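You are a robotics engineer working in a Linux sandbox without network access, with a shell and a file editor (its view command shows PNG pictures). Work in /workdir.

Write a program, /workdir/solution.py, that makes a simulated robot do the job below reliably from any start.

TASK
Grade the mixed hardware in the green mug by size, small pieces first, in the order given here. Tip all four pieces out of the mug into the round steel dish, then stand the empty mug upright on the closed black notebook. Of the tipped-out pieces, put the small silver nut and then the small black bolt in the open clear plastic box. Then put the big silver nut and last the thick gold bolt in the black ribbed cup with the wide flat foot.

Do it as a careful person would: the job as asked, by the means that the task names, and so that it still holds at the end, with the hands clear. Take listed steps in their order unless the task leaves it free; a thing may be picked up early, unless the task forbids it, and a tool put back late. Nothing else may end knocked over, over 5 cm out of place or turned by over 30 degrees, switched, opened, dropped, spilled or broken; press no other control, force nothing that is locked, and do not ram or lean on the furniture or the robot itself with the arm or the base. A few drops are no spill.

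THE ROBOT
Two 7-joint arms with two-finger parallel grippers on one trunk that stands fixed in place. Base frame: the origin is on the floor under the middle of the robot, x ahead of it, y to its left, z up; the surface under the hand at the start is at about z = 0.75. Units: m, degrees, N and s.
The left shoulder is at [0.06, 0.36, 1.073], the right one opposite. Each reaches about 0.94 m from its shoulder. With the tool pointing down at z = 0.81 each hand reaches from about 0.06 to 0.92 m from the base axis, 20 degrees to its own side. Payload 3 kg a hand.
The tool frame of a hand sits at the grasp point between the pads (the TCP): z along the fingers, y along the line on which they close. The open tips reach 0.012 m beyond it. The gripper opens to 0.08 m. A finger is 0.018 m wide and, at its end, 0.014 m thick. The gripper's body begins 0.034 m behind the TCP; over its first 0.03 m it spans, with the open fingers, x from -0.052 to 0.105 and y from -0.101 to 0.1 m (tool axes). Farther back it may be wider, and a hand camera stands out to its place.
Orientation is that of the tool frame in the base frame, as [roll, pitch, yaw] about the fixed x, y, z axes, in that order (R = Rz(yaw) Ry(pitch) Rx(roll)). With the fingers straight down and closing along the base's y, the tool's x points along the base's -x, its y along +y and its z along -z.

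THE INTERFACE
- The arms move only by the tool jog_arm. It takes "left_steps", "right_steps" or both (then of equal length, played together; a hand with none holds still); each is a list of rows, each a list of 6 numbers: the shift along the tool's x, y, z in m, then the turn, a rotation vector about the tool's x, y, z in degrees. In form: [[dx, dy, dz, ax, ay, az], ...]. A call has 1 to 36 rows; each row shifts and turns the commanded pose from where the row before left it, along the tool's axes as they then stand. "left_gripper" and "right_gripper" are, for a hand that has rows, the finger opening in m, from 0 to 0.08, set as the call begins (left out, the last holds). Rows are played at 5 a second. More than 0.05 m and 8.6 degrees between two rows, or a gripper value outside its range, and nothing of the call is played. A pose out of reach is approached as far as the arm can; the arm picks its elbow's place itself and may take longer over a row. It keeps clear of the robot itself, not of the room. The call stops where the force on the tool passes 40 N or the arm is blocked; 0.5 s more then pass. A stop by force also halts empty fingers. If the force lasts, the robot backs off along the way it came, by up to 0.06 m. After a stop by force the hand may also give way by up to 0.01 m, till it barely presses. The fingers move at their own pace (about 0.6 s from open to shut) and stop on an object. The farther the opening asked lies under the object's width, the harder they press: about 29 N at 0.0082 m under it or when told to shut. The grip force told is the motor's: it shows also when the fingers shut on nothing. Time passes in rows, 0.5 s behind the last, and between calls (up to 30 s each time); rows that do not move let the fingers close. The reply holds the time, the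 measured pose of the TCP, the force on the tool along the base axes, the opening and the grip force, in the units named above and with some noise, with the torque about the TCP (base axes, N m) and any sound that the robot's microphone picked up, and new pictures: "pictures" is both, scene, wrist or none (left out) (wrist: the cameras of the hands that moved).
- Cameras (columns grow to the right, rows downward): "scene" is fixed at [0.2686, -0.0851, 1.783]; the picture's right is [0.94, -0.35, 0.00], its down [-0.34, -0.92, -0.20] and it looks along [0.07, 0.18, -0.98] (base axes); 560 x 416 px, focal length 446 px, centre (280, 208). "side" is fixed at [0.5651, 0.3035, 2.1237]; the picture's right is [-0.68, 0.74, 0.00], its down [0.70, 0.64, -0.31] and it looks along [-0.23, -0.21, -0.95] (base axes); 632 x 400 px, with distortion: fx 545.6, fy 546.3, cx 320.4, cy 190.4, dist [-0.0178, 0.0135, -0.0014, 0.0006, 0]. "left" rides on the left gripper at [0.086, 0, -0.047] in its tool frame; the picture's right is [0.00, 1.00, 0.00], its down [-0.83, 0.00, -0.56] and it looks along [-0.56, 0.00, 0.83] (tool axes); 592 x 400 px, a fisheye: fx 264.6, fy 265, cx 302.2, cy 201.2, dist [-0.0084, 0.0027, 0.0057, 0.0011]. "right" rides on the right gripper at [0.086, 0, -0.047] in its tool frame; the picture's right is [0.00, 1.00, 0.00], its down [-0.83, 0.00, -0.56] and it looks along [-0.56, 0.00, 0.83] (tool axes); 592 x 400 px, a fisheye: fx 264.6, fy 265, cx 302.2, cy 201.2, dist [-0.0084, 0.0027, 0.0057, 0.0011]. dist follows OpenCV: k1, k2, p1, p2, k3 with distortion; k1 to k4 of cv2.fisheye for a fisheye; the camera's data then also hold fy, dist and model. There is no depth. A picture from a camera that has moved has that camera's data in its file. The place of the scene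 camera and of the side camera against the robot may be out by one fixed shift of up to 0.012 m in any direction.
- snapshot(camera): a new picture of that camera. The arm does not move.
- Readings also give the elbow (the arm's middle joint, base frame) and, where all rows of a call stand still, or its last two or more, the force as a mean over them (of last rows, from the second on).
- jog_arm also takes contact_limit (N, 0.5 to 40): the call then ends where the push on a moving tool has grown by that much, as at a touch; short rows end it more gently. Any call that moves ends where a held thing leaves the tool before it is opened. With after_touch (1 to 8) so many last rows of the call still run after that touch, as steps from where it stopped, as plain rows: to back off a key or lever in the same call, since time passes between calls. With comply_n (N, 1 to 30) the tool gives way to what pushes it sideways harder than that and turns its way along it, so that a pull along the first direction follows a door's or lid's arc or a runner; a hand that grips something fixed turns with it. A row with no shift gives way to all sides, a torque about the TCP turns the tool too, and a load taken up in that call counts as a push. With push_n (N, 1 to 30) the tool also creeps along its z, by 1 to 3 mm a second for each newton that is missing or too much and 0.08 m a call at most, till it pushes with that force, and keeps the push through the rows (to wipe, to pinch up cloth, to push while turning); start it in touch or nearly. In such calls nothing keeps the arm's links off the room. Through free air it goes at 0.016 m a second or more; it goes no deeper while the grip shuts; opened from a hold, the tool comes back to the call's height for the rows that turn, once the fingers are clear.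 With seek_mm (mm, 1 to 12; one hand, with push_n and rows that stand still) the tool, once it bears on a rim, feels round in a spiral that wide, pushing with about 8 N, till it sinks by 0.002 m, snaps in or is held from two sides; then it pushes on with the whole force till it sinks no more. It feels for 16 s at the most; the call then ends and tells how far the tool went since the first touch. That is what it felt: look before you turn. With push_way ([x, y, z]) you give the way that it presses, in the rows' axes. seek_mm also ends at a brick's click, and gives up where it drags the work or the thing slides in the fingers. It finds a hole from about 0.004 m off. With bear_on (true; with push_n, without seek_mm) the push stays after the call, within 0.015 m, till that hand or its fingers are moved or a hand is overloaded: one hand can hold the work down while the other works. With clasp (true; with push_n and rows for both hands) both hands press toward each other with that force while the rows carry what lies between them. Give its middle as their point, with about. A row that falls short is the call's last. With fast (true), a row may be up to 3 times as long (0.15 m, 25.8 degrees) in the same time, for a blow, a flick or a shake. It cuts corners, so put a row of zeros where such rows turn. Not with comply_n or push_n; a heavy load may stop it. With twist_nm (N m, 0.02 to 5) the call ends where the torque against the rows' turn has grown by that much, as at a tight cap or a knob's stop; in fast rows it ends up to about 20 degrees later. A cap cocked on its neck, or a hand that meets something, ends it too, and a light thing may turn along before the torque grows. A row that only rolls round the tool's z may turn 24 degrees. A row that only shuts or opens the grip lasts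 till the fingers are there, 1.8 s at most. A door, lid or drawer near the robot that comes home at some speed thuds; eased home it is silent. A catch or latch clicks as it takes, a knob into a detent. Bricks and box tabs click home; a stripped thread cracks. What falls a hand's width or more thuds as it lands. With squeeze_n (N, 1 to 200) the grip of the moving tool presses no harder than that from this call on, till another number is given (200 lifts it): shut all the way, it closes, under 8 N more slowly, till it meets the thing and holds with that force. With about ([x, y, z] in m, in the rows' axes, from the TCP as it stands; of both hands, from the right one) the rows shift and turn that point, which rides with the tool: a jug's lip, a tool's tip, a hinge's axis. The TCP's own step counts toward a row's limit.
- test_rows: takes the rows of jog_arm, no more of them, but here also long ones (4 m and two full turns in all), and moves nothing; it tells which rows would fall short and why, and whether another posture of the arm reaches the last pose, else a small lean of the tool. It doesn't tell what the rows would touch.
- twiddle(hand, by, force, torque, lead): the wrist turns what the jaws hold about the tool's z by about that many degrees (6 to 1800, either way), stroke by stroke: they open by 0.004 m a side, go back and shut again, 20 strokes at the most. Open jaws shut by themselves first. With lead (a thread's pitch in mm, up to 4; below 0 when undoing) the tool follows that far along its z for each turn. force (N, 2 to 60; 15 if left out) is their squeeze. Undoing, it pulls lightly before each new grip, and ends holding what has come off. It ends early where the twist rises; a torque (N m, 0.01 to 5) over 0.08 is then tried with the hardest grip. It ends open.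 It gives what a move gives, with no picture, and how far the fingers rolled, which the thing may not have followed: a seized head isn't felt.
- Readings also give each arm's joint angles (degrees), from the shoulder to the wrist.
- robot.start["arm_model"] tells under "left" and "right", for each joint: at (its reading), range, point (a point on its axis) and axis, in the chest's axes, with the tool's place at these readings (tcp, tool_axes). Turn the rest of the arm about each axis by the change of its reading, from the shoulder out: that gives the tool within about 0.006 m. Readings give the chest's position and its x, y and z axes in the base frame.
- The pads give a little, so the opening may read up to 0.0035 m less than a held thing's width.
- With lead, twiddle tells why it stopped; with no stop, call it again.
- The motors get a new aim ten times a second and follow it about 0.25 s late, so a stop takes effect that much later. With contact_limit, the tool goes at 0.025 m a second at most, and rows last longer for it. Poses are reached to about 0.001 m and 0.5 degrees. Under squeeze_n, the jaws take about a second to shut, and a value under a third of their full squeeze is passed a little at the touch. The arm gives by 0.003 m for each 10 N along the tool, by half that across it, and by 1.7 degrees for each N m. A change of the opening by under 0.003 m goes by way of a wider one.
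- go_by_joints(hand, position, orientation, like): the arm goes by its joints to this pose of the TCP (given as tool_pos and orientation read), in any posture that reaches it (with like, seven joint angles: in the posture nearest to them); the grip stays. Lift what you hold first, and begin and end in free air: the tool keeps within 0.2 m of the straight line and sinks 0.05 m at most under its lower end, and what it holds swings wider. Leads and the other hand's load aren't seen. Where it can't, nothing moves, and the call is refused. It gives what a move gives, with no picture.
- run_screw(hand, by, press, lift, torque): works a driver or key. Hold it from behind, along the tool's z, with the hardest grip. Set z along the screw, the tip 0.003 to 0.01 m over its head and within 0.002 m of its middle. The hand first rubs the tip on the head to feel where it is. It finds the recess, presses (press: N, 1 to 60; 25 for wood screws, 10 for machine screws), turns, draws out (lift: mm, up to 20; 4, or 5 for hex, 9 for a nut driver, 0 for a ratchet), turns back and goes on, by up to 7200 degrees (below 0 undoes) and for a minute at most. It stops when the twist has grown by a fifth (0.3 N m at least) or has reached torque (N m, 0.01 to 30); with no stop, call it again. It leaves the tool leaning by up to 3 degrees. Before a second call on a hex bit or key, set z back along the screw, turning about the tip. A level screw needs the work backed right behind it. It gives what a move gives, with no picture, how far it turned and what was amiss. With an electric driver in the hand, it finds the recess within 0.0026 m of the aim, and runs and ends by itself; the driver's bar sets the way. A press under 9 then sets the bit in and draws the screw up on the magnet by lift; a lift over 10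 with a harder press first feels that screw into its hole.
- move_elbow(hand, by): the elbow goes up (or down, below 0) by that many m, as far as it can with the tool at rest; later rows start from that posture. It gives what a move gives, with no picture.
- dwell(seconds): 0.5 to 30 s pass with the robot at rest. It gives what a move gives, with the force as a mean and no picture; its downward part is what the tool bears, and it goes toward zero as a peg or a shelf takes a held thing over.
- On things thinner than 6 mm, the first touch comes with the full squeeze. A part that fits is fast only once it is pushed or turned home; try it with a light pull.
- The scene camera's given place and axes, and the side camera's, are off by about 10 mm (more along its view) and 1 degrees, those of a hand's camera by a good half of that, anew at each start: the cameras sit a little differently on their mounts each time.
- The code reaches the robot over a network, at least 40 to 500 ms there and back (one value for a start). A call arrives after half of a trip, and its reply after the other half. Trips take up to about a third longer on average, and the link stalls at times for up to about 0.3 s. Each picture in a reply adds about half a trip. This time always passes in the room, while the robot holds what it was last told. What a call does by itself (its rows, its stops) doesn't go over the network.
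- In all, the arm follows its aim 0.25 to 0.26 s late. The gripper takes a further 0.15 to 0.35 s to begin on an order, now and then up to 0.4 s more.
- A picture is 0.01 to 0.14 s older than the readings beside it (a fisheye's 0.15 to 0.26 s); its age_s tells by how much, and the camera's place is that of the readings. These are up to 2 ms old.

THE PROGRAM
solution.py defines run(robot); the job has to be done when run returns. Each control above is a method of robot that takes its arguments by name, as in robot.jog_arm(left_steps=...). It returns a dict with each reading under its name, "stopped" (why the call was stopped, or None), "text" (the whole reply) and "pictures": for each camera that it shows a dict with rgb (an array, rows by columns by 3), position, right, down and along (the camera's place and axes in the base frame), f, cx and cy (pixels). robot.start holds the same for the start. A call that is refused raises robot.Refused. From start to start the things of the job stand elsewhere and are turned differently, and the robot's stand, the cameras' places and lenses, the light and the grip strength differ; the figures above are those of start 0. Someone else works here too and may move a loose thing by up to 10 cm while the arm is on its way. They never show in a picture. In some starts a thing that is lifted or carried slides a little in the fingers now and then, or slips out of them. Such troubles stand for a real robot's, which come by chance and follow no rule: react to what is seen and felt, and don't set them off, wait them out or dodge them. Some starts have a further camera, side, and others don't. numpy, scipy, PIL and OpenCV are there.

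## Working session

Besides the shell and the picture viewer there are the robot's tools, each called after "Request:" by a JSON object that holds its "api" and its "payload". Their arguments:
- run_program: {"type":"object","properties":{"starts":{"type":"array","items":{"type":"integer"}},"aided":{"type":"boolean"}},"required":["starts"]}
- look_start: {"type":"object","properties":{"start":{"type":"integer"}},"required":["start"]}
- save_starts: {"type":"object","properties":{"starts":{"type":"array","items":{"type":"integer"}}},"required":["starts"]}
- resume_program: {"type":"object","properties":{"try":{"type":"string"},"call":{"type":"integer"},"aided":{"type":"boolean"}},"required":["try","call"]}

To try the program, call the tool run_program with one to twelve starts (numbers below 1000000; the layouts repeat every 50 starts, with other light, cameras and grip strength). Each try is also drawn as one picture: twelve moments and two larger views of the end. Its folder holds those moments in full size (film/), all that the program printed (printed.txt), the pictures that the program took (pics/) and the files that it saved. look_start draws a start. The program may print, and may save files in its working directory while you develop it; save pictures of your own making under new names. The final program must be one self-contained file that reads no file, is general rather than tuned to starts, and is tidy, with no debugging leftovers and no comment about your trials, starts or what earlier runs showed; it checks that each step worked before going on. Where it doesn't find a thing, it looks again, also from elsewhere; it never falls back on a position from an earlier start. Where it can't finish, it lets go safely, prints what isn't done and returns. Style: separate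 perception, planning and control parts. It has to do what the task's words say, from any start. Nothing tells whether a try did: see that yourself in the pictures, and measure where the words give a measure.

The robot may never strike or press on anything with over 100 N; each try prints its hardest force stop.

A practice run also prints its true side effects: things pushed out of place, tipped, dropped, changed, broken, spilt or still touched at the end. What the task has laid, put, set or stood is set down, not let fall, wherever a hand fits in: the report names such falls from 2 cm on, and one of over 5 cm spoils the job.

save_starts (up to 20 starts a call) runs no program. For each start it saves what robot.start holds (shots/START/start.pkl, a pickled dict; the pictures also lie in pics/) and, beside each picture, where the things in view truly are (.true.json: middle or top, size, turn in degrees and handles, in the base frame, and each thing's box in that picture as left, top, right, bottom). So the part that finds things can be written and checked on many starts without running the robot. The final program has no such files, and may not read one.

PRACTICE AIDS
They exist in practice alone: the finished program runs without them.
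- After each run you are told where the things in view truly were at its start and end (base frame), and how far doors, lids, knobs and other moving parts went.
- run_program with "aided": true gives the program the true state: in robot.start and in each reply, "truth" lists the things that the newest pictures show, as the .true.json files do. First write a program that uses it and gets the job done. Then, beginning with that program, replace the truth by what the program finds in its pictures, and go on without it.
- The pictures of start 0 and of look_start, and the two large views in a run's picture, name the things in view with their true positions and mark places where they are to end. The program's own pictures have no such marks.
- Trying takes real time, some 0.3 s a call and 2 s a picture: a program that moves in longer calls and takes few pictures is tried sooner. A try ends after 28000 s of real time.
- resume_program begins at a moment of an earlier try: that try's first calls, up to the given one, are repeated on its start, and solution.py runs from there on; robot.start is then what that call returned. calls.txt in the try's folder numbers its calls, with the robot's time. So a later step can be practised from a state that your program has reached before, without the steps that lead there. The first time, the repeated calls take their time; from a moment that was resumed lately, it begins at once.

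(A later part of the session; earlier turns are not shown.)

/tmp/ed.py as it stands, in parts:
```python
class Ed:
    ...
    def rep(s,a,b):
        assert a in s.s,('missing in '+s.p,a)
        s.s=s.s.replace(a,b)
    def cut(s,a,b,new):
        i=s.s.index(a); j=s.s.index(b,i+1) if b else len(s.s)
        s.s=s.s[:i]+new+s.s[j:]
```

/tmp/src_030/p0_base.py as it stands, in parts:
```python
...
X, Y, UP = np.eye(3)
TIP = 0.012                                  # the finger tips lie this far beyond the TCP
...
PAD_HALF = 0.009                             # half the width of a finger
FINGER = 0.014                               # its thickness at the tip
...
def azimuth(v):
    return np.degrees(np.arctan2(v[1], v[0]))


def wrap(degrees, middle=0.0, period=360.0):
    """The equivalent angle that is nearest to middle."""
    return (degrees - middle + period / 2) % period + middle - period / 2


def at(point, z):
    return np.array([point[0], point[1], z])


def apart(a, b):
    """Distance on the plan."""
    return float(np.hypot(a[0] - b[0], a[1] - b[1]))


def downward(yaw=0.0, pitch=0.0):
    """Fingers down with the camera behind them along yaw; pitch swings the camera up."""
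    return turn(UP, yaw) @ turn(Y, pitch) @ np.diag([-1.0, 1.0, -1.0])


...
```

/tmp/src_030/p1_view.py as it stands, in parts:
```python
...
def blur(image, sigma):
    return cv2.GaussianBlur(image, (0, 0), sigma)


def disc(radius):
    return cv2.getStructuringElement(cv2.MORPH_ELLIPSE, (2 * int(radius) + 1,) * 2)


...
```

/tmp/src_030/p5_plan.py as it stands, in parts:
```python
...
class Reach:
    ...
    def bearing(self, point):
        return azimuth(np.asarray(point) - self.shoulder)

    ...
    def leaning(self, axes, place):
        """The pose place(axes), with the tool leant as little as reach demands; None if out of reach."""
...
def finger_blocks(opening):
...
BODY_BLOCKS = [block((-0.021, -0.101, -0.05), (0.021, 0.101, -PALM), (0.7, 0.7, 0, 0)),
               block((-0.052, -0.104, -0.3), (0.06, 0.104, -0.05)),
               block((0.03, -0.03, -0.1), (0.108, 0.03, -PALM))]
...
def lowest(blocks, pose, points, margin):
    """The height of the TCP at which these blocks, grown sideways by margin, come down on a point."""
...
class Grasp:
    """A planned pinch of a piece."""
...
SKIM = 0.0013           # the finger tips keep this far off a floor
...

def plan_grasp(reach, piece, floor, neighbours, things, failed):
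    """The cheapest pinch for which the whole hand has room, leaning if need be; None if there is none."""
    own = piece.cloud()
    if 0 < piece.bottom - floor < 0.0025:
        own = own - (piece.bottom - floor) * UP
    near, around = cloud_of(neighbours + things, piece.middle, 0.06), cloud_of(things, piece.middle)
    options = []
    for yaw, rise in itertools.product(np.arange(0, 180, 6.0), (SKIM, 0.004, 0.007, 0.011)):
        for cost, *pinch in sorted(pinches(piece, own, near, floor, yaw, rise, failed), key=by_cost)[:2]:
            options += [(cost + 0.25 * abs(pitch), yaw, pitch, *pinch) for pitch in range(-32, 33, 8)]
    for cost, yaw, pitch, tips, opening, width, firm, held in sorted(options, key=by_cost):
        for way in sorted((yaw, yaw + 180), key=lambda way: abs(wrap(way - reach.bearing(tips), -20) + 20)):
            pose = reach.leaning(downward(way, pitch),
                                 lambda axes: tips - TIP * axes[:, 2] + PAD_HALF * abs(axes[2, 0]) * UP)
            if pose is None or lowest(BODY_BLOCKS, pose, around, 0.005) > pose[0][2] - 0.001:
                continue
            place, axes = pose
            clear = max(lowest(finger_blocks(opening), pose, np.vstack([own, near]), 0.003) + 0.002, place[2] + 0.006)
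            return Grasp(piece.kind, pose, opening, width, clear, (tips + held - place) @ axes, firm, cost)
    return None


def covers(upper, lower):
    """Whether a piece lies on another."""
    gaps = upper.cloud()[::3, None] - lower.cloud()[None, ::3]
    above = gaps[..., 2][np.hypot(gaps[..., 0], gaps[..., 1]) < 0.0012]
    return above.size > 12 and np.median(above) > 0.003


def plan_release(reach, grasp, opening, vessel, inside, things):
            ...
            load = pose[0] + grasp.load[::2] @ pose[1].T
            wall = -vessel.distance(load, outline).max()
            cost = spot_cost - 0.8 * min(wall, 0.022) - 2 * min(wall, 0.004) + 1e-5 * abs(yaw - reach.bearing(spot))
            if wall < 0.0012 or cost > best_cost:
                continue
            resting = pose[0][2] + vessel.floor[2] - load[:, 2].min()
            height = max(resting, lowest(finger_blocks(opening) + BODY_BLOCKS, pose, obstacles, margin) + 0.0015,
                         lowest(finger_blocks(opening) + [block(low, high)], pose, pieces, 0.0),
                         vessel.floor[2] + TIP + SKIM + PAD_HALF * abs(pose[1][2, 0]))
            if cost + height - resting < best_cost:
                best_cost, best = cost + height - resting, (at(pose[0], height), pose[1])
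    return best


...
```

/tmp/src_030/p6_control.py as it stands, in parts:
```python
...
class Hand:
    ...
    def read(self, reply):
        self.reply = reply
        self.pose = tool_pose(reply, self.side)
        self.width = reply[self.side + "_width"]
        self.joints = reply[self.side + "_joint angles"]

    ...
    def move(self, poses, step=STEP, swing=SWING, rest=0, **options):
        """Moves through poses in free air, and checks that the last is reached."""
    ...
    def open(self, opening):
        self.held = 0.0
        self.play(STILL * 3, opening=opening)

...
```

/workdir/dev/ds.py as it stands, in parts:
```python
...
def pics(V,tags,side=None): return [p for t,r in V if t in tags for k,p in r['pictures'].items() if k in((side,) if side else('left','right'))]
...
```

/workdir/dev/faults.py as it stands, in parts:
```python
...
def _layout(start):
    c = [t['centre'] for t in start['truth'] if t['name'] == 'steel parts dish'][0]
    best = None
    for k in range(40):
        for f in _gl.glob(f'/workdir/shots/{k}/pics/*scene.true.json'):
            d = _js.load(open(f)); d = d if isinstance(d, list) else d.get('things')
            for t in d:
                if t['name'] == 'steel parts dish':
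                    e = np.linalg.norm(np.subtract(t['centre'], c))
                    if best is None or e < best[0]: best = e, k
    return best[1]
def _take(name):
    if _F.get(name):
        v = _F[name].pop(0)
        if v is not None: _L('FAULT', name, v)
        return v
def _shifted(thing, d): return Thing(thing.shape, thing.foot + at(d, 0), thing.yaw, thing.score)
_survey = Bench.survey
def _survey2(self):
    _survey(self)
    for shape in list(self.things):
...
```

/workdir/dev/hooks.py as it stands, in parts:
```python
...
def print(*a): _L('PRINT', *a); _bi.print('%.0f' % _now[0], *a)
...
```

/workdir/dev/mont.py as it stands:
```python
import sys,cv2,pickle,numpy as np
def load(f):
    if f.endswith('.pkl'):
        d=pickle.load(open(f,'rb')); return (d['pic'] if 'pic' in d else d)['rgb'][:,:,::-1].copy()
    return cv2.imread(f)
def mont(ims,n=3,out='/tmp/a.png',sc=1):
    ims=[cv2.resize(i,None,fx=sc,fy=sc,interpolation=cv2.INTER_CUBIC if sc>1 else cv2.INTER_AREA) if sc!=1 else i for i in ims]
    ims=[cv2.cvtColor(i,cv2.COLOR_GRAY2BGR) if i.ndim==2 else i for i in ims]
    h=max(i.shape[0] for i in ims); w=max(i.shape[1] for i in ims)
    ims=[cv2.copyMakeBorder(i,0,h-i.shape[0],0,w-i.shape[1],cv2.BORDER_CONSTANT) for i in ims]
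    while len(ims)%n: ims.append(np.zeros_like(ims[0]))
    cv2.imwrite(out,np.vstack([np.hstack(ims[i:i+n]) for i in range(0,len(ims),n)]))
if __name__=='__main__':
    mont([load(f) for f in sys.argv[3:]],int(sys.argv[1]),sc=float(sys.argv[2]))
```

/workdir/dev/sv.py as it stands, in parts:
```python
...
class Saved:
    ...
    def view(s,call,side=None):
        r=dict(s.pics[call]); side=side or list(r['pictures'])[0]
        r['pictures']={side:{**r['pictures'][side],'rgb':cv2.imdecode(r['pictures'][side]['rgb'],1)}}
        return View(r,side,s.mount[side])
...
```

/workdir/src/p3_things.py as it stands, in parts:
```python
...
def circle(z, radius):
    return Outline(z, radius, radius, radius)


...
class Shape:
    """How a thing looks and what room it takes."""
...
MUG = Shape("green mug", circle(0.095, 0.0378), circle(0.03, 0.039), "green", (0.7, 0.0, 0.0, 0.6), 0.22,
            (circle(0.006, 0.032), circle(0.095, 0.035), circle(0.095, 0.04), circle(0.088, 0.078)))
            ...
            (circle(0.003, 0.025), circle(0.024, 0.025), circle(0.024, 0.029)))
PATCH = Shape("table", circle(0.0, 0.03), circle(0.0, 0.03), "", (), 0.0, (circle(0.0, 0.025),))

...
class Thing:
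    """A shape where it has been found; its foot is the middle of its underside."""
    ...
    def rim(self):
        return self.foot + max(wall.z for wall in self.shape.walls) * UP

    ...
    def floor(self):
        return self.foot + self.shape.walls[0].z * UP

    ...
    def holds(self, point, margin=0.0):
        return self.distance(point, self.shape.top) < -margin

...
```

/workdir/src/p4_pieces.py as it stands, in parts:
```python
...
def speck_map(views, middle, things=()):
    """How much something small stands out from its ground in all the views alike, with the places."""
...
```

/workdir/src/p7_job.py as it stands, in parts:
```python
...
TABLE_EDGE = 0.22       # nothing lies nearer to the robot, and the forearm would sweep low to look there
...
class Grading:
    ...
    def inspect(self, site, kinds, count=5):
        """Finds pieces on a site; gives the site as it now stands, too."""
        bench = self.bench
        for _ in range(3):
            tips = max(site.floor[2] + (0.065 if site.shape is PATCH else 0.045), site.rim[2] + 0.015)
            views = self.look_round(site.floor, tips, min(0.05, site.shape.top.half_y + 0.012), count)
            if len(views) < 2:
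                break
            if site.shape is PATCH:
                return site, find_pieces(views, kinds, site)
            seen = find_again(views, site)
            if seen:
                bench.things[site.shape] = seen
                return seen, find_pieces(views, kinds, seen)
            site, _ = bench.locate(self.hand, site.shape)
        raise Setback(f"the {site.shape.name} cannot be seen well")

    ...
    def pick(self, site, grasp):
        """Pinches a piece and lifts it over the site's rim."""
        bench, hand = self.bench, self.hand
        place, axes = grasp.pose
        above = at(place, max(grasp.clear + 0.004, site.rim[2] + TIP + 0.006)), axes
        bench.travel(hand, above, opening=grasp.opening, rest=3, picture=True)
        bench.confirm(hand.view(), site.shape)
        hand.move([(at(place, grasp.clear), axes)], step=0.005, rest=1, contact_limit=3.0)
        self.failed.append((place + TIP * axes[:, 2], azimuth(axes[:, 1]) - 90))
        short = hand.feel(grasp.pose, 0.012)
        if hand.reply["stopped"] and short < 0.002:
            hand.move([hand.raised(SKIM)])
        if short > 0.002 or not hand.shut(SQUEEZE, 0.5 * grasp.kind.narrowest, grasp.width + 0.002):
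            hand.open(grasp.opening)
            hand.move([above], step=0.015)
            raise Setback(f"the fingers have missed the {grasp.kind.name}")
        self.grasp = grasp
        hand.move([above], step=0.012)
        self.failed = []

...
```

```bash
cd /workdir && cat > dev/t46.py <<'EOF'
exec(open('/workdir/dev/sv.py').read())
import re
ims=[]; SEL=eval(os.environ.get("SEL","range(0)"))
def ringmax(s,r,w=2):
    k=disc(r).copy(); k[w:-w,w:-w][disc(r-w)>0]=0
    return cv2.dilate(s,k)
def variants(first,views,mid,things):
    now,pl=speck_map(views,mid,things); old=speck_map(first,mid)[0]
    base=now-2*cv2.dilate(old,disc(4))-3.5*blur(now,20)
    yield 'cur',base,pl
    old2=speck_map(first,mid,things)[0]
    yield 'mask',now-2*cv2.dilate(old2,disc(4))-3.5*blur(now,20),pl
    yield 'ring',now-2*cv2.dilate(old2,disc(4))-1.5*blur(now,20)-0.7*ringmax(now,24),pl
    yield 'ring2',now-1.5*cv2.dilate(old2,disc(4))-0.8*ringmax(now,22),pl
for name in sys.argv[1:]:
    S=Saved(name); first=[S.view(c,k) for c in range(7) for k in S.pics[c]['pictures']]
    for e in [e for e in S.S if e[0]=='specks']:
        views=[S.view(*k) for k in e[2]]; things=[Thing(BYNAME[n],f,y,1) for n,f,y in e[4]]
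        tr={}
        for c in sorted(S.pics):
            if e[1]-6<=c<=e[1]+12:
                for t in S.pics[c].get('truth') or []:
                    if 'millimetre' in t['name'] and t['name'] in ('six-millimetre nut','short five-millimetre bolt','ten-millimetre nut','short eight-millimetre bolt'): tr.setdefault(t['name'],np.array(t['centre']))
        vs=[t for t in things if t.shape is not MUG]
        out=[c for c in tr.values() if not any(t.holds(c) for t in vs) and c[2]<0.785]
        print(name,e[1],'true',[(c[:2]*1e3).round().tolist() for c in out])
        for lab,st,pl in variants(first,views,e[3],things):
            pk=(st==cv2.dilate(st,disc(20)))&(st>0.2)&(pl[...,0]>TABLE_EDGE)
            o=np.argsort(-st[pk])[:4]
            print('   %-6s'%lab,' '.join(('*' if any(apart(pl[pk][i],c)<0.02 for c in out) else '')+'%.1f'%st[pk][i] for i in o))
EOF
ls runs | grep -E '^03[0-3]' | tr '\n' ' '; OMP_NUM_THREADS=1 python3 dev/t46.py $(ls runs | grep -E '^03[1-3]') 2>&1 | paste - - - - - | cut -c1-220
```

```text
030_start250 030_start251 030_start252 030_start253 030_start254 030_start255 030_start256 030_start257 030_start258 030_start259 030_start260 030_start261 031_start256 032_start271 032_start282 032_start288 032_start289 032_start303 032_start307 033_start268 033_start280 033_start282 033_start303 033_start306 033_start310 031_start256 48 true [[294.0, 531.0]]	   cur    *8.9 3.6 0.8	   mask   *8.9 3.6 0.8 0.8	   ring   *10.1 2.0 1.2 0.4	   ring2  *11.4 6.3 5.5 3.5
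032_start271 50 true [[385.0, 221.0]]	   cur    *11.1 2.1 1.3 0.3	   mask   *11.2 2.1 1.3 0.6	   ring   *13.3 0.7	   ring2  *16.1 4.7 4.7 2.0
032_start271 112 true [[348.0, 198.0]]	   cur    *34.6 2.3 1.3 0.4	   mask   *34.6 2.3 1.3 1.2	   ring   *40.2 1.8 0.7 0.3	   ring2  *45.6 4.7 3.3 1.7
032_start271 178 true [[576.0, 127.0]]	   cur    *14.1 2.8 2.1 1.9	   mask   *14.1 6.1 5.3 2.8	   ring   *17.4 4.4 3.1 2.9	   ring2  *20.2 14.4 11.1 10.1
032_start271 234 true [[638.0, 109.0]]	   cur    *17.1 2.2 1.8 1.3	   mask   *17.1 5.6 3.1 2.2	   ring   *22.1 3.8 3.2 2.2	   ring2  *25.9 15.1 10.1 9.0
032_start282 50 true [[331.0, 202.0]]	   cur    *8.8 4.6	   mask   *8.8 4.6 0.6 0.3	   ring   *9.4 1.8 0.3	   ring2  *11.1 4.7 4.0 3.9
032_start282 107 true [[319.0, 113.0]]	   cur    *34.8 4.7 0.3	   mask   *35.1 4.7 0.7 0.3	   ring   *40.5 1.8 0.3	   ring2  *45.3 4.4 4.1 3.8
032_start282 144 true [[536.0, -31.0]]	   cur    3.1 1.4 1.1 0.5	   mask   5.5 3.3 2.5 1.3	   ring   	   ring2  3.8 3.3 3.2 2.7
032_start282 171 true [[536.0, -31.0]]	   cur    3.3	   mask   3.3 0.4	   ring   0.3	   ring2  3.1 3.1 0.7 0.3
032_start282 208 true [[536.0, -31.0]]	   cur    	   mask   0.8 0.2	   ring   0.4	   ring2  1.0 0.7 0.6 0.4
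032_start282 235 true [[536.0, -31.0]]	   cur    	   mask   0.7 0.4	   ring   0.3	   ring2  3.4 0.8 0.5 0.5
032_start282 258 true [[536.0, -31.0]]	   cur    3.4	   mask   3.4 1.7 0.4	   ring   0.5	   ring2  4.0 3.6 0.9 0.8
032_start282 296 true [[536.0, -31.0]]	   cur    *0.6	   mask   2.6 *0.7 0.2	   ring   *0.7 0.5 0.4	   ring2  1.5 *1.3 1.3 1.1
032_start282 328 true [[536.0, -31.0]]	   cur    2.9 *2.8	   mask   2.9 *2.8 2.2 0.6	   ring   *3.8 0.6 0.2	   ring2  *4.9 2.7 1.1 0.6
032_start282 354 true [[536.0, -31.0]]	   cur    4.0 *1.6	   mask   4.0 1.6 *1.6 0.5	   ring   *1.6 0.6 0.5	   ring2  4.3 *2.1 1.1 1.0
032_start282 378 true [[536.0, -31.0]]	   cur    3.5 *1.8	   mask   3.5 2.8 *1.8 0.9	   ring   *2.2 0.7 0.2	   ring2  4.5 *3.1 1.1 0.8
032_start282 412 true [[536.0, -31.0]]	   cur    0.3	   mask   0.7 0.3 0.3	   ring   0.8	   ring2  2.5 1.5 0.6 0.6
032_start282 435 true [[536.0, -31.0]]	   cur    3.1 *1.4 0.2	   mask   3.1 *1.4 0.4 0.2	   ring   *2.2 0.4 0.3	   ring2  4.5 *3.3 1.0 0.9
032_start282 461 true [[536.0, -31.0]]	   cur    *3.4 3.1	   mask   *3.4 3.1 1.8 0.5	   ring   *4.3 0.4 0.3	   ring2  *5.4 3.5 1.0 0.9
032_start282 485 true [[536.0, -31.0]]	   cur    3.3 *1.3	   mask   3.3 2.5 *1.3 0.5	   ring   *2.1 0.5	   ring2  4.2 *3.2 1.1 0.9
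032_start282 512 true [[536.0, -31.0]]	   cur    2.8 1.7 *1.5	   mask   2.8 1.7 *1.5 0.4	   ring   *2.4 0.4	   ring2  4.1 *3.5 2.8 0.8
032_start282 541 true [[536.0, -31.0]]	   cur    1.0	   mask   1.0 0.8 0.3 0.3	   ring   0.5 *0.5	   ring2  *1.2 0.9 0.7 0.5
032_start282 564 true [[536.0, -31.0]]	   cur    3.5 *3.5	   mask   3.5 *3.5 0.8 0.3	   ring   *4.7 0.3 0.3	   ring2  *6.0 4.3 2.5 0.7
032_start282 587 true [[536.0, -31.0]]	   cur    *3.9 0.3	   mask   *3.9 3.1 0.4 0.4	   ring   *5.0 0.4 0.4 0.3	   ring2  7.2 *6.2 3.8 2.7
032_start282 626 true [[536.0, -31.0]]	   cur    5.8 1.2 0.5	   mask   5.8 3.5 1.3 1.2	   ring   2.7 0.5 0.5 *0.2	   ring2  3.5 1.2 1.1 *1.0
032_start282 655 true [[536.0, -31.0]]	   cur    *1.5 0.2	   mask   3.7 *1.5 0.9 0.2	   ring   *2.9 2.7 0.4	   ring2  *4.3 3.5 1.1 0.8
032_start282 675 true [[536.0, -31.0]]	   cur    *4.1 0.3 0.2	   mask   *4.1 3.5	   ring   *6.3 2.8	   ring2  *8.4 3.0 1.8 0.6
032_start282 699 true [[536.0, -31.0]]	   cur    *1.6	   mask   3.1 *1.6 0.7	   ring   *3.0 2.4 0.2	   ring2  *4.6 3.0 0.7 0.7
032_start288 50 true [[374.0, 133.0]]	   cur    *5.9 1.8 1.4 0.3	   mask   *5.9 1.8 1.4 0.6	   ring   *4.4 0.6	   ring2  *9.4 4.3 3.8 2.3
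032_start288 93 true [[364.0, 149.0]]	   cur    *34.3 1.1 0.8	   mask   *34.7 1.2 1.2	   ring   *40.4 0.3	   ring2  *46.2 1.0 0.8 0.4
032_start288 103 true [[364.0, 149.0]]	   cur    *33.7 7.0 0.6	   mask   *33.7 9.7 0.2	   ring   *37.3 7.9	   ring2  *43.7 9.2 0.3
032_start288 146 true [[531.0, 77.0]]	   cur    *16.0 4.8	   mask   *16.0 8.7 4.8 2.8	   ring   *20.3 7.7 4.8	   ring2  *24.5 12.2 6.9 6.3
032_start288 189 true [[592.0, 131.0]]	   cur    *16.9 1.8 0.3 0.2	   mask   *16.9 10.8 1.8 0.3	   ring   *20.1 5.4 3.0	   ring2  *23.9 8.1 7.8 5.5
032_start289 65 true [[347.0, 96.0]]	   cur    *8.5	   mask   *8.6 0.5 0.4	   ring   *9.8 0.3 0.2	   ring2  *11.5 3.5 1.6 0.7
032_start289 108 true [[356.0, 228.0]]	   cur    *39.8	   mask   *39.8 0.9 0.4 0.2	   ring   *45.2 0.7 0.4	   ring2  *49.7 1.2 1.1 0.8
032_start289 151 true [[435.0, 22.0]]	   cur    *14.1 8.7 2.9 0.5	   mask   *14.1 8.7 2.9 0.9	   ring   *12.3 6.3 1.1 0.6	   ring2  *19.6 17.0 3.0 2.9
032_start289 205 true [[424.0, -23.0]]	   cur    9.2 *8.0 2.9 0.7	   mask   9.2 *8.4 2.9 0.7	   ring   6.1 1.5 0.6 0.5	   ring2  17.0 *6.1 3.3 3.1
032_start303 88 true [[368.0, 204.0]]	   cur    *9.2	   mask   *9.2 0.3	   ring   *10.8 0.2	   ring2  *12.6 2.4 0.9 0.4
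032_start303 131 true [[395.0, 254.0]]	   cur    *36.5	   mask   *36.5	   ring   *41.4 2.7	   ring2  *45.9 1.8 0.5 0.5
032_start303 147 true [[392.0, 252.0]]	   cur    *37.8 0.9 0.3	   mask   *37.8 1.3 0.9 0.7	   ring   *42.9 0.8 0.2	   ring2  *47.4 1.4 0.6 0.5
032_start303 163 true [[393.0, 255.0]]	   cur    *35.5 0.8 0.5 0.3	   mask   *35.5 1.3 0.7 0.7	   ring   *40.5	   ring2  *44.8 1.6 0.6 0.3
032_start303 206 true [[531.0, 74.0]]	   cur    *8.4 4.4 1.1 0.8	   mask   *8.4 4.4 1.2 0.5	   ring   5.3 0.3	   ring2  7.8 5.4 *4.7 2.7
032_start303 236 true [[531.0, 74.0]]	   cur    3.3 1.6 *1.0	   mask   3.3 1.6 *1.0 0.3	   ring   1.1	   ring2  2.9 2.5 0.6 0.5
032_start303 264 true [[531.0, 74.0]]	   cur    3.7 2.2 *1.4	   mask   3.7 2.2 *1.4 0.3	   ring   0.5	   ring2  2.5 2.1 1.4 0.6
032_start303 298 true [[531.0, 74.0]]	   cur    1.3	   mask   1.3 0.6 0.2 0.2	   ring   0.6	   ring2  3.1 2.2 1.0 0.4
032_start303 334 true [[531.0, 74.0]]	   cur    1.9 0.6	   mask   1.9 1.6 1.6 1.1	   ring   0.8 0.7	   ring2  5.0 2.2 1.4 1.2
032_start303 359 true [[531.0, 74.0]]	   cur    3.5 3.1 1.1	   mask   3.5 3.1 1.1 0.8	   ring   1.0 0.9 0.3	   ring2  5.5 2.8 1.2 0.8
032_start303 393 true [[531.0, 74.0]]	   cur    3.3 2.7 1.1	   mask   3.3 2.7 1.2 1.1	   ring   0.7 0.2	   ring2  9.1 3.0 1.0 0.6
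032_start303 435 true [[178.0, 186.0], [162.0, 181.0], [531.0, 74.0]]	   cur    3.3 *2.2 0.3 0.3	   mask   3.3 *2.2 0.3 0.3	   ring   0.7 0.2	   ring2  3.4 2.7 2.6 0.6
032_start303 474 true [[196.0, 183.0], [188.0, 164.0], [531.0, 74.0]]	   cur    	   mask   	   ring   	   ring2  0.3
032_start307 50 true [[313.0, 88.0]]	   cur    *8.4 4.2 4.1 1.8	   mask   *8.5 4.2 4.1 1.8	   ring   *9.9 2.3	   ring2  *11.3 9.6 4.8 3.8
032_start307 112 true [[304.0, 101.0]]	   cur    *33.1 4.1	   mask   *33.1 4.1	   ring   *37.6 2.0	   ring2  *41.8 6.5 5.2 4.2
032_start307 155 true [[529.0, 19.0]]	   cur    *16.2 2.1 1.8 1.5	   mask   *16.2 2.1 1.8 1.5	   ring   *19.3 2.9 2.1	   ring2  *22.0 8.2 4.6 3.5
032_start307 198 true [[441.0, -27.0]]	   cur    *15.3 2.9 0.6 0.5	   mask   *15.3 2.9 0.6 0.5	   ring   *18.5 3.7 1.3 1.1	   ring2  *22.1 12.6 6.3 3.3
033_start268 50 true []	   cur    0.2 0.2	   mask   1.6 1.2 0.2	   ring   2.1 0.4	   ring2  5.6 3.8 3.6 2.0
033_start268 55 true []	   cur    13.1 0.9 0.3	   mask   13.1 0.9 0.7	   ring   14.0	   ring2  22.3 0.6 0.6 0.5
033_start268 72 true []	   cur    3.4 2.7	   mask   3.4 2.7 0.8 0.6	   ring   3.9	   ring2  12.5 4.6 2.6 2.1
033_start268 87 true []	   cur    10.5 0.9	   mask   10.5 0.9	   ring   12.3	   ring2  21.8 0.9 0.6 0.5
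033_start268 155 true []	   cur    2.9 0.5	   mask   2.9 1.5 0.7	   ring   2.2 0.6	   ring2  6.6 4.5 3.9 3.6
033_start268 167 true []	   cur    2.1 0.5	   mask   2.2 1.0	   ring   0.6	   ring2  5.8 1.6 1.5 0.5
033_start268 234 true []	   cur    3.4 2.0	   mask   3.4 2.0 0.5 0.2	   ring   2.3 0.4 0.2	   ring2  12.0 4.9 3.1 2.4
033_start268 254 true []	   cur    22.9 7.0 4.5 1.9	   mask   22.9 7.0 4.5 1.9	   ring   19.6 6.1 5.0 0.3	   ring2  23.2 13.5 12.7 3.1
033_start268 272 true []	   cur    22.9 7.7 4.3 2.0	   mask   22.9 7.7 4.3 2.0	   ring   19.4 7.3 5.0	   ring2  22.8 14.0 13.4 2.3
033_start268 290 true []	   cur    23.0 7.8 5.1 2.1	   mask   23.0 7.8 5.1 2.1	   ring   21.0 7.1 6.5 0.6	   ring2  24.3 14.2 14.2 3.2
033_start268 308 true []	   cur    23.4 8.2 5.9 2.0	   mask   23.4 8.2 5.9 2.0	   ring   20.2 7.0 6.9 0.5	   ring2  23.9 15.0 14.1 3.6
033_start268 326 true []	   cur    22.7 8.8 6.0 2.2	   mask   22.7 8.8 6.0 2.2	   ring   19.4 7.7 7.3 0.3	   ring2  23.1 15.3 15.2 3.4
033_start268 344 true []	   cur    23.6 9.1 5.7 1.8	   mask   23.6 9.1 5.7 1.8	   ring   20.7 8.1 7.0	   ring2  24.5 15.2 14.8 2.7
033_start268 362 true []	   cur    23.1 10.6 6.0 1.8	   mask   23.1 10.6 6.0 1.8	   ring   20.5 9.8 7.1 0.3	   ring2  24.1 16.1 14.9 3.6
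033_start268 380 true []	   cur    23.3 10.8 5.9 2.1	   mask   23.3 10.8 5.9 2.1	   ring   20.9 9.4 7.2	   ring2  24.5 15.7 14.9 3.1
033_start268 398 true []	   cur    22.8 10.4 6.4 2.1	   mask   22.8 10.4 6.4 2.1	   ring   19.5 9.8 7.4	   ring2  23.0 16.1 15.0 3.2
033_start268 416 true []	   cur    23.5 11.5 6.4 2.3	   mask   23.5 11.5 6.4 2.3	   ring   21.3 10.2 7.8	   ring2  24.8 16.7 15.2 3.3
033_start268 434 true []	   cur    23.6 11.2 6.1 2.4	   mask   23.6 11.2 6.1 2.4	   ring   21.0 10.2 7.5 1.1	   ring2  24.6 17.0 15.3 3.6
033_start280 50 true [[376.0, 80.0]]	   cur    1.3	   mask   1.3	   ring   0.7	   ring2  3.6 1.5 1.0
033_start280 55 true [[376.0, 80.0]]	   cur    5.5 0.5	   mask   6.1 1.4 1.0 0.9	   ring   5.7 0.3	   ring2  7.1 4.9 1.9 1.3
033_start280 122 true [[376.0, 80.0]]	   cur    0.7	   mask   0.7	   ring   	   ring2  2.5 1.9 1.1
033_start280 127 true [[376.0, 80.0]]	   cur    5.3 1.2 0.5	   mask   5.2 1.5 1.2 0.9	   ring   5.0 0.6 0.4	   ring2  6.3 5.4 2.1 1.3
033_start280 194 true [[376.0, 80.0]]	   cur    1.3	   mask   1.3	   ring   0.8	   ring2  4.0 1.7 0.6
033_start280 199 true [[376.0, 80.0]]	   cur    5.2 0.9 0.4	   mask   5.1 1.5 0.9 0.9	   ring   4.9 0.3	   ring2  6.3 5.3 1.7 1.3
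033_start282 50 true [[312.0, 181.0]]	   cur    *10.4 5.1	   mask   *10.4 5.1 0.7 0.2	   ring   *11.5 2.4 0.3	   ring2  *13.2 6.6 4.4 3.4
033_start282 107 true [[309.0, 126.0]]	   cur    *35.5 4.8	   mask   *35.7 4.8 0.6	   ring   *41.1 1.5	   ring2  *45.7 5.4 3.9 2.6
033_start282 144 true [[552.0, -11.0]]	   cur    1.8 1.4 1.2 0.6	   mask   4.6 3.8 1.5 0.6	   ring   	   ring2  3.6 3.1 2.9 2.6
033_start282 154 true [[552.0, -11.0]]	   cur    *11.1 2.9 2.6 1.5	   mask   *11.1 3.0 2.8 1.5	   ring   *14.0 3.9 1.5	   ring2  *16.9 6.1 4.9 4.5
033_start282 192 true [[700.0, -26.0]]	   cur    *18.6 2.1 1.6 0.9	   mask   *18.6 4.5 3.4 2.0	   ring   *23.4	   ring2  *27.7 4.5 3.3 3.1
033_start303 50 true [[388.0, 171.0]]	   cur    *4.6 0.3	   mask   *4.9 0.3 0.3	   ring   *5.6	   ring2  *10.3 1.2 0.5 0.5
033_start303 138 true [[356.0, 248.0]]	   cur    *36.8	   mask   *36.8 1.2	   ring   *41.6	   ring2  *46.0 1.3 0.8 0.5
033_start303 182 true [[528.0, 80.0]]	   cur    8.9 *7.7 3.6 1.3	   mask   10.4 *7.7 4.9 3.6	   ring   5.4 4.7 1.2	   ring2  9.8 7.1 *3.9 3.8
033_start303 231 true [[502.0, 64.0]]	   cur    *11.0 7.1 3.5 1.5	   mask   *11.0 8.6 3.7 3.5	   ring   *16.7 4.2 3.4	   ring2  *22.5 9.8 6.1 3.8
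033_start306 50 true [[334.0, 268.0]]	   cur    *11.4 4.1 2.0 0.7	   mask   *11.4 4.1 2.0 0.7	   ring   *12.4 3.8 0.8 0.2	   ring2  *13.8 12.6 1.1 1.1
033_start306 107 true [[372.0, 191.0]]	   cur    *31.4 3.5 1.5 0.9	   mask   *31.5 3.5 1.5 0.9	   ring   *31.7 2.9 0.8	   ring2  *41.2 10.8 1.0 0.9
033_start306 127 true [[372.0, 191.0]]	   cur    *31.8 4.6 2.1 1.1	   mask   *31.8 4.6 2.1 1.1	   ring   *32.6 5.1 0.8 0.6	   ring2  *41.8 13.7 1.1 1.0
033_start306 170 true [[473.0, 77.0]]	   cur    2.2 0.8	   mask   4.2 2.7 2.2 0.8	   ring   3.2 1.6 0.5	   ring2  10.2 5.9 3.2 2.8
033_start306 175 true [[473.0, 77.0]]	   cur    7.4 2.3 2.0 1.5	   mask   *7.9 7.4 2.3 2.0	   ring   3.0 2.3 1.4 0.4	   ring2  12.4 5.0 3.9 3.7
033_start306 195 true [[473.0, 77.0]]	   cur    4.7 3.6 0.8	   mask   4.7 4.6 3.6 1.4	   ring   6.2 3.2 1.5 1.5	   ring2  11.6 4.7 4.7 4.4
033_start306 205 true [[473.0, 77.0]]	   cur    3.7 2.8 *2.0 1.2	   mask   *9.2 3.7 2.8 1.2	   ring   1.9 1.8 0.7 0.4	   ring2  6.5 4.7 4.2 3.9
033_start306 258 true [[670.0, 72.0]]	   cur    *9.8 3.0 1.5 1.1	   mask   *9.8 6.1 3.0 1.6	   ring   *5.2 3.9 3.5 1.2	   ring2  10.9 *7.8 7.6 2.5
033_start310 50 true [[283.0, 288.0]]	   cur    *5.4	   mask   *5.4 0.3	   ring   *6.2 0.3	   ring2  *7.6 0.9
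033_start310 69 true [[283.0, 288.0]]	   cur    *5.2 1.1	   mask   *5.2 1.1 0.4	   ring   *5.9 0.5	   ring2  *7.4 1.0
033_start310 90 true [[283.0, 288.0]]	   cur    *5.3	   mask   *5.3 0.4	   ring   *6.0 0.4	   ring2  *7.5 0.9
033_start310 110 true [[283.0, 288.0]]	   cur    *5.7	   mask   *5.7 0.3	   ring   *6.6 0.3	   ring2  *7.9 0.9 0.3
033_start310 131 true [[281.0, 292.0]]	   cur    *4.3	   mask   *4.6 0.3	   ring   *5.2 0.4	   ring2  *6.7 0.9
033_start310 151 true [[281.0, 292.0]]	   cur    *3.6 1.0	   mask   *3.7 1.0 0.5	   ring   *4.5 0.6	   ring2  *5.9 1.0
033_start310 170 true [[281.0, 292.0]]	   cur    *4.0 0.5	   mask   *4.1 0.5 0.2	   ring   *4.8 0.3	   ring2  *6.3 0.8
033_start310 189 true [[281.0, 292.0]]	   cur    *4.0	   mask   *4.1	   ring   *4.8	   ring2  *6.3 0.7
033_start310 208 true [[281.0, 292.0]]	   cur    *4.2 1.8	   mask   *4.3 1.8 0.2	   ring   *5.0 0.3	   ring2  *6.6 0.7
033_start310 227 true [[281.0, 292.0]]	   cur    *4.3 0.3	   mask   *4.4 0.3	   ring   *5.2 0.3	   ring2  *6.6 0.7
033_start310 246 true [[281.0, 292.0]]	   cur    *4.1 0.6	   mask   *4.2 0.6	   ring   *5.0	   ring2  *6.5 0.6
033_start310 267 true [[281.0, 292.0]]	   cur    *4.1 1.0	   mask   *4.2 1.0 0.2	   ring   *5.0 0.3	   ring2  *6.5 0.8
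033_start310 286 true [[281.0, 292.0]]	   cur    *4.4 0.2	   mask   *4.5 0.4 0.2	   ring   *5.4 0.4	   ring2  *7.0 0.8
033_start310 305 true [[281.0, 292.0]]	   cur    *4.1	   mask   *4.1 0.3	   ring   *5.0 0.3	   ring2  *6.4 0.8
033_start310 327 true [[281.0, 292.0]]	   cur    *4.9 1.3	   mask   *5.0 1.3 0.3	   ring   *5.7 0.2	   ring2  *7.2 0.7
033_start310 345 true [[281.0, 292.0]]	   cur    *4.1 1.6	   mask   *4.2 1.6 0.4	   ring   *5.1 0.4	   ring2  *6.6 0.9
033_start310 367 true [[281.0, 292.0]]	   cur    *3.9 0.7	   mask   *4.0 0.7 0.2	   ring   *4.7 0.4	   ring2  *6.3 0.8
033_start310 387 true [[281.0, 292.0]]	   cur    *3.9 0.5	   mask   *4.0 0.5 0.2	   ring   *4.9 0.2	   ring2  *6.4 0.7
033_start310 408 true [[281.0, 292.0]]	   cur    *4.1 0.5	   mask   *4.2 0.5 0.3	   ring   *4.9 0.3	   ring2  *6.4 0.8 0.2
033_start310 427 true [[281.0, 292.0]]	   cur    *3.9 1.2	   mask   *4.0 1.2	   ring   *4.7 0.2	   ring2  *6.2 0.6
033_start310 448 true [[281.0, 292.0]]	   cur    *3.7	   mask   *3.8 0.2	   ring   *4.6 0.4	   ring2  *6.1 0.9
033_start310 466 true [[281.0, 292.0]]	   cur    *4.2 1.8	   mask   *4.3 1.8 0.2	   ring   *5.1 0.3	   ring2  *6.6 0.8
033_start310 485 true [[281.0, 292.0]]	   cur    *4.0 0.7	   mask   *4.0 0.7 0.3	   ring   *4.9 0.3	   ring2  *6.4 0.8
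```

```bash
cd /workdir && for r in runs/02[3-9]_* runs/030_*; do grep -h " grasp " $r/log.txt | grep -v None | sed -E "s#.* grasp (.*) cost.* at \[ *([0-9.]+) +(-?[0-9.]+) .*lean ([0-9]+).*#$(basename $r) \4 \2 \3#"; done | awk '{n++; if($2>0) {m++; print}} END{print n,m}' | awk '{printf "%s; ", $0}' | cut -c1-1800
```

```text
023_start55 8 378.1 76.2; 023_start55 8 378.1 76.2; 025_start181 4 268.7 138.6; 025_start181 2 289.2 142.; 025_start181 4 248.4 114.5; 026_start213 8 297.7 43.3; 029_start231 4 245. 114.9; 029_start231 4 255.7 119.7; 030_start254 8 391.1 171.8; 030_start254 8 392.6 177.9; 427 10; 
```

```bash
cd /workdir && cat > /tmp/e1.py <<'EOF'
import sys; sys.path.insert(0,'/workdir/dev')
from ed import Ed
with Ed('src/p3_things.py') as e:
    e.rep('''PATCH = Shape("table", circle(0.0, 0.03), circle(0.0, 0.03), "", (), 0.0, (circle(0.0, 0.025),))''',
'''# A spot on the table, with a make-believe wall that keeps the hand above whatever may stand around it.
PATCH = Shape("table", circle(0.0, 0.03), circle(0.0, 0.03), "", (), 0.0, (circle(0.0, 0.025), circle(0.05, 0.025)))''')
with Ed('src/p7_job.py') as e:
    e.rep('''            tips = max(site.floor[2] + (0.065 if site.shape is PATCH else 0.045), site.rim[2] + 0.015)
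''','''            tips = max(site.floor[2] + 0.045, site.rim[2] + 0.015)
''')
    e.rep('''        hand.move([(at(place, grasp.clear), axes)], step=0.005, rest=1, contact_limit=3.0)
        self.failed.append((place + TIP * axes[:, 2], azimuth(axes[:, 1]) - 90))
''','''        self.failed.append((place + TIP * axes[:, 2], azimuth(axes[:, 1]) - 90))
        hand.move([(at(place, grasp.clear), axes)], step=0.005, rest=1, contact_limit=3.0)
''')
with Ed('src/p5_plan.py') as e:
    e.rep('''def plan_grasp(reach''','''def dip(axes, opening):
    """How far a corner of the finger tips reaches below their middle when the tool leans."""
    return PAD_HALF * abs(axes[2, 0]) + (opening / 2 + FINGER) * abs(axes[2, 1])


def plan_grasp(reach''')
    e.cut('''    for cost, yaw, pitch, tips, opening, width, firm, held in sorted(options, key=by_cost):''','''def covers(''',
'''    best = None
    for cost, yaw, pitch, tips, opening, width, firm, held in sorted(options, key=by_cost):
        for way in sorted((yaw, yaw + 180), key=lambda way: abs(wrap(way - reach.bearing(tips), -20) + 20)):
            if best and best.cost < cost + 0.01:
                return best
            pose = reach.leaning(downward(way, pitch), lambda axes: tips - TIP * axes[:, 2] + dip(axes, opening) * UP)
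            if pose is None or lowest(BODY_BLOCKS, pose, around, 0.005) > pose[0][2] - 0.001:
                continue
            place, axes = pose
            whole = cost + 25 * abs(axes[2, 1])         # with one finger higher than the other, the pinch is poor
            if best is None or whole < best.cost:
                clear = lowest(finger_blocks(opening), pose, np.vstack([own, near]), 0.003) + 0.002
                best = Grasp(piece.kind, pose, opening, width, max(clear, place[2] + 0.006),
                             (tips + held - place) @ axes, firm, whole)
    return best


''')
    e.rep('''vessel.floor[2] + TIP + SKIM + PAD_HALF * abs(pose[1][2, 0]))''','''vessel.floor[2] + TIP + SKIM + dip(pose[1], opening))''')
EOF
cat dev/ed.py; python3 /tmp/e1.py && sed -n '/^def dip/,/^def covers/p' src/p5_plan.py; awk 'length>120' src/p*.py
```

```text
class Ed:
    def __init__(s,p): s.p='/workdir/'+p; s.s=open(s.p).read()
    def __enter__(s): return s
    def __exit__(s,e,*a):
        if e is None: open(s.p,'w').write(s.s)
    def rep(s,a,b):
        assert a in s.s,('missing in '+s.p,a)
        s.s=s.s.replace(a,b)
    def cut(s,a,b,new):
        i=s.s.index(a); j=s.s.index(b,i+1) if b else len(s.s)
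        s.s=s.s[:i]+new+s.s[j:]
def dip(axes, opening):
    """How far a corner of the finger tips reaches below their middle when the tool leans."""
    return PAD_HALF * abs(axes[2, 0]) + (opening / 2 + FINGER) * abs(axes[2, 1])


def plan_grasp(reach, piece, floor, neighbours, things, failed):
    """The cheapest pinch for which the whole hand has room, leaning if need be; None if there is none."""
    own = piece.cloud()
    if 0 < piece.bottom - floor < 0.0025:
        own = own - (piece.bottom - floor) * UP
    near, around = cloud_of(neighbours + things, piece.middle, 0.06), cloud_of(things, piece.middle)
    options = []
    for yaw, rise in itertools.product(np.arange(0, 180, 6.0), (SKIM, 0.004, 0.007, 0.011)):
        for cost, *pinch in sorted(pinches(piece, own, near, floor, yaw, rise, failed), key=by_cost)[:2]:
            options += [(cost + 0.25 * abs(pitch), yaw, pitch, *pinch) for pitch in range(-32, 33, 8)]
    best = None
    for cost, yaw, pitch, tips, opening, width, firm, held in sorted(options, key=by_cost):
        for way in sorted((yaw, yaw + 180), key=lambda way: abs(wrap(way - reach.bearing(tips), -20) + 20)):
            if best and best.cost < cost + 0.01:
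                return best
            pose = reach.leaning(downward(way, pitch), lambda axes: tips - TIP * axes[:, 2] + dip(axes, opening) * UP)
            if pose is None or lowest(BODY_BLOCKS, pose, around, 0.005) > pose[0][2] - 0.001:
                continue
            place, axes = pose
            whole = cost + 25 * abs(axes[2, 1])         # with one finger higher than the other, the pinch is poor
            if best is None or whole < best.cost:
                clear = lowest(finger_blocks(opening), pose, np.vstack([own, near]), 0.003) + 0.002
                best = Grasp(piece.kind, pose, opening, width, max(clear, place[2] + 0.006),
                             (tips + held - place) @ axes, firm, whole)
    return best


def covers(upper, lower):
```

```bash
cd /workdir && python3 dev/build.py dev/faults.py && python3 -c "import ast;ast.parse(open('solution.py').read())" && wc -l solution.py && cat dev/build.py
```

```text
1850 lines
1850 solution.py
import glob,sys
s=''.join(open(f).read() for f in sorted(glob.glob('/workdir/src/p[0-9]_*.py')))
if 'final' not in sys.argv: s+=open('/workdir/dev/hooks.py').read()
for extra in sys.argv[1:]:
    if extra.endswith('.py'): s+=open(extra).read()
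open('/workdir/solution.py','w').write(s); compile(s,'solution.py','exec'); print(len(s.splitlines()),'lines')
```

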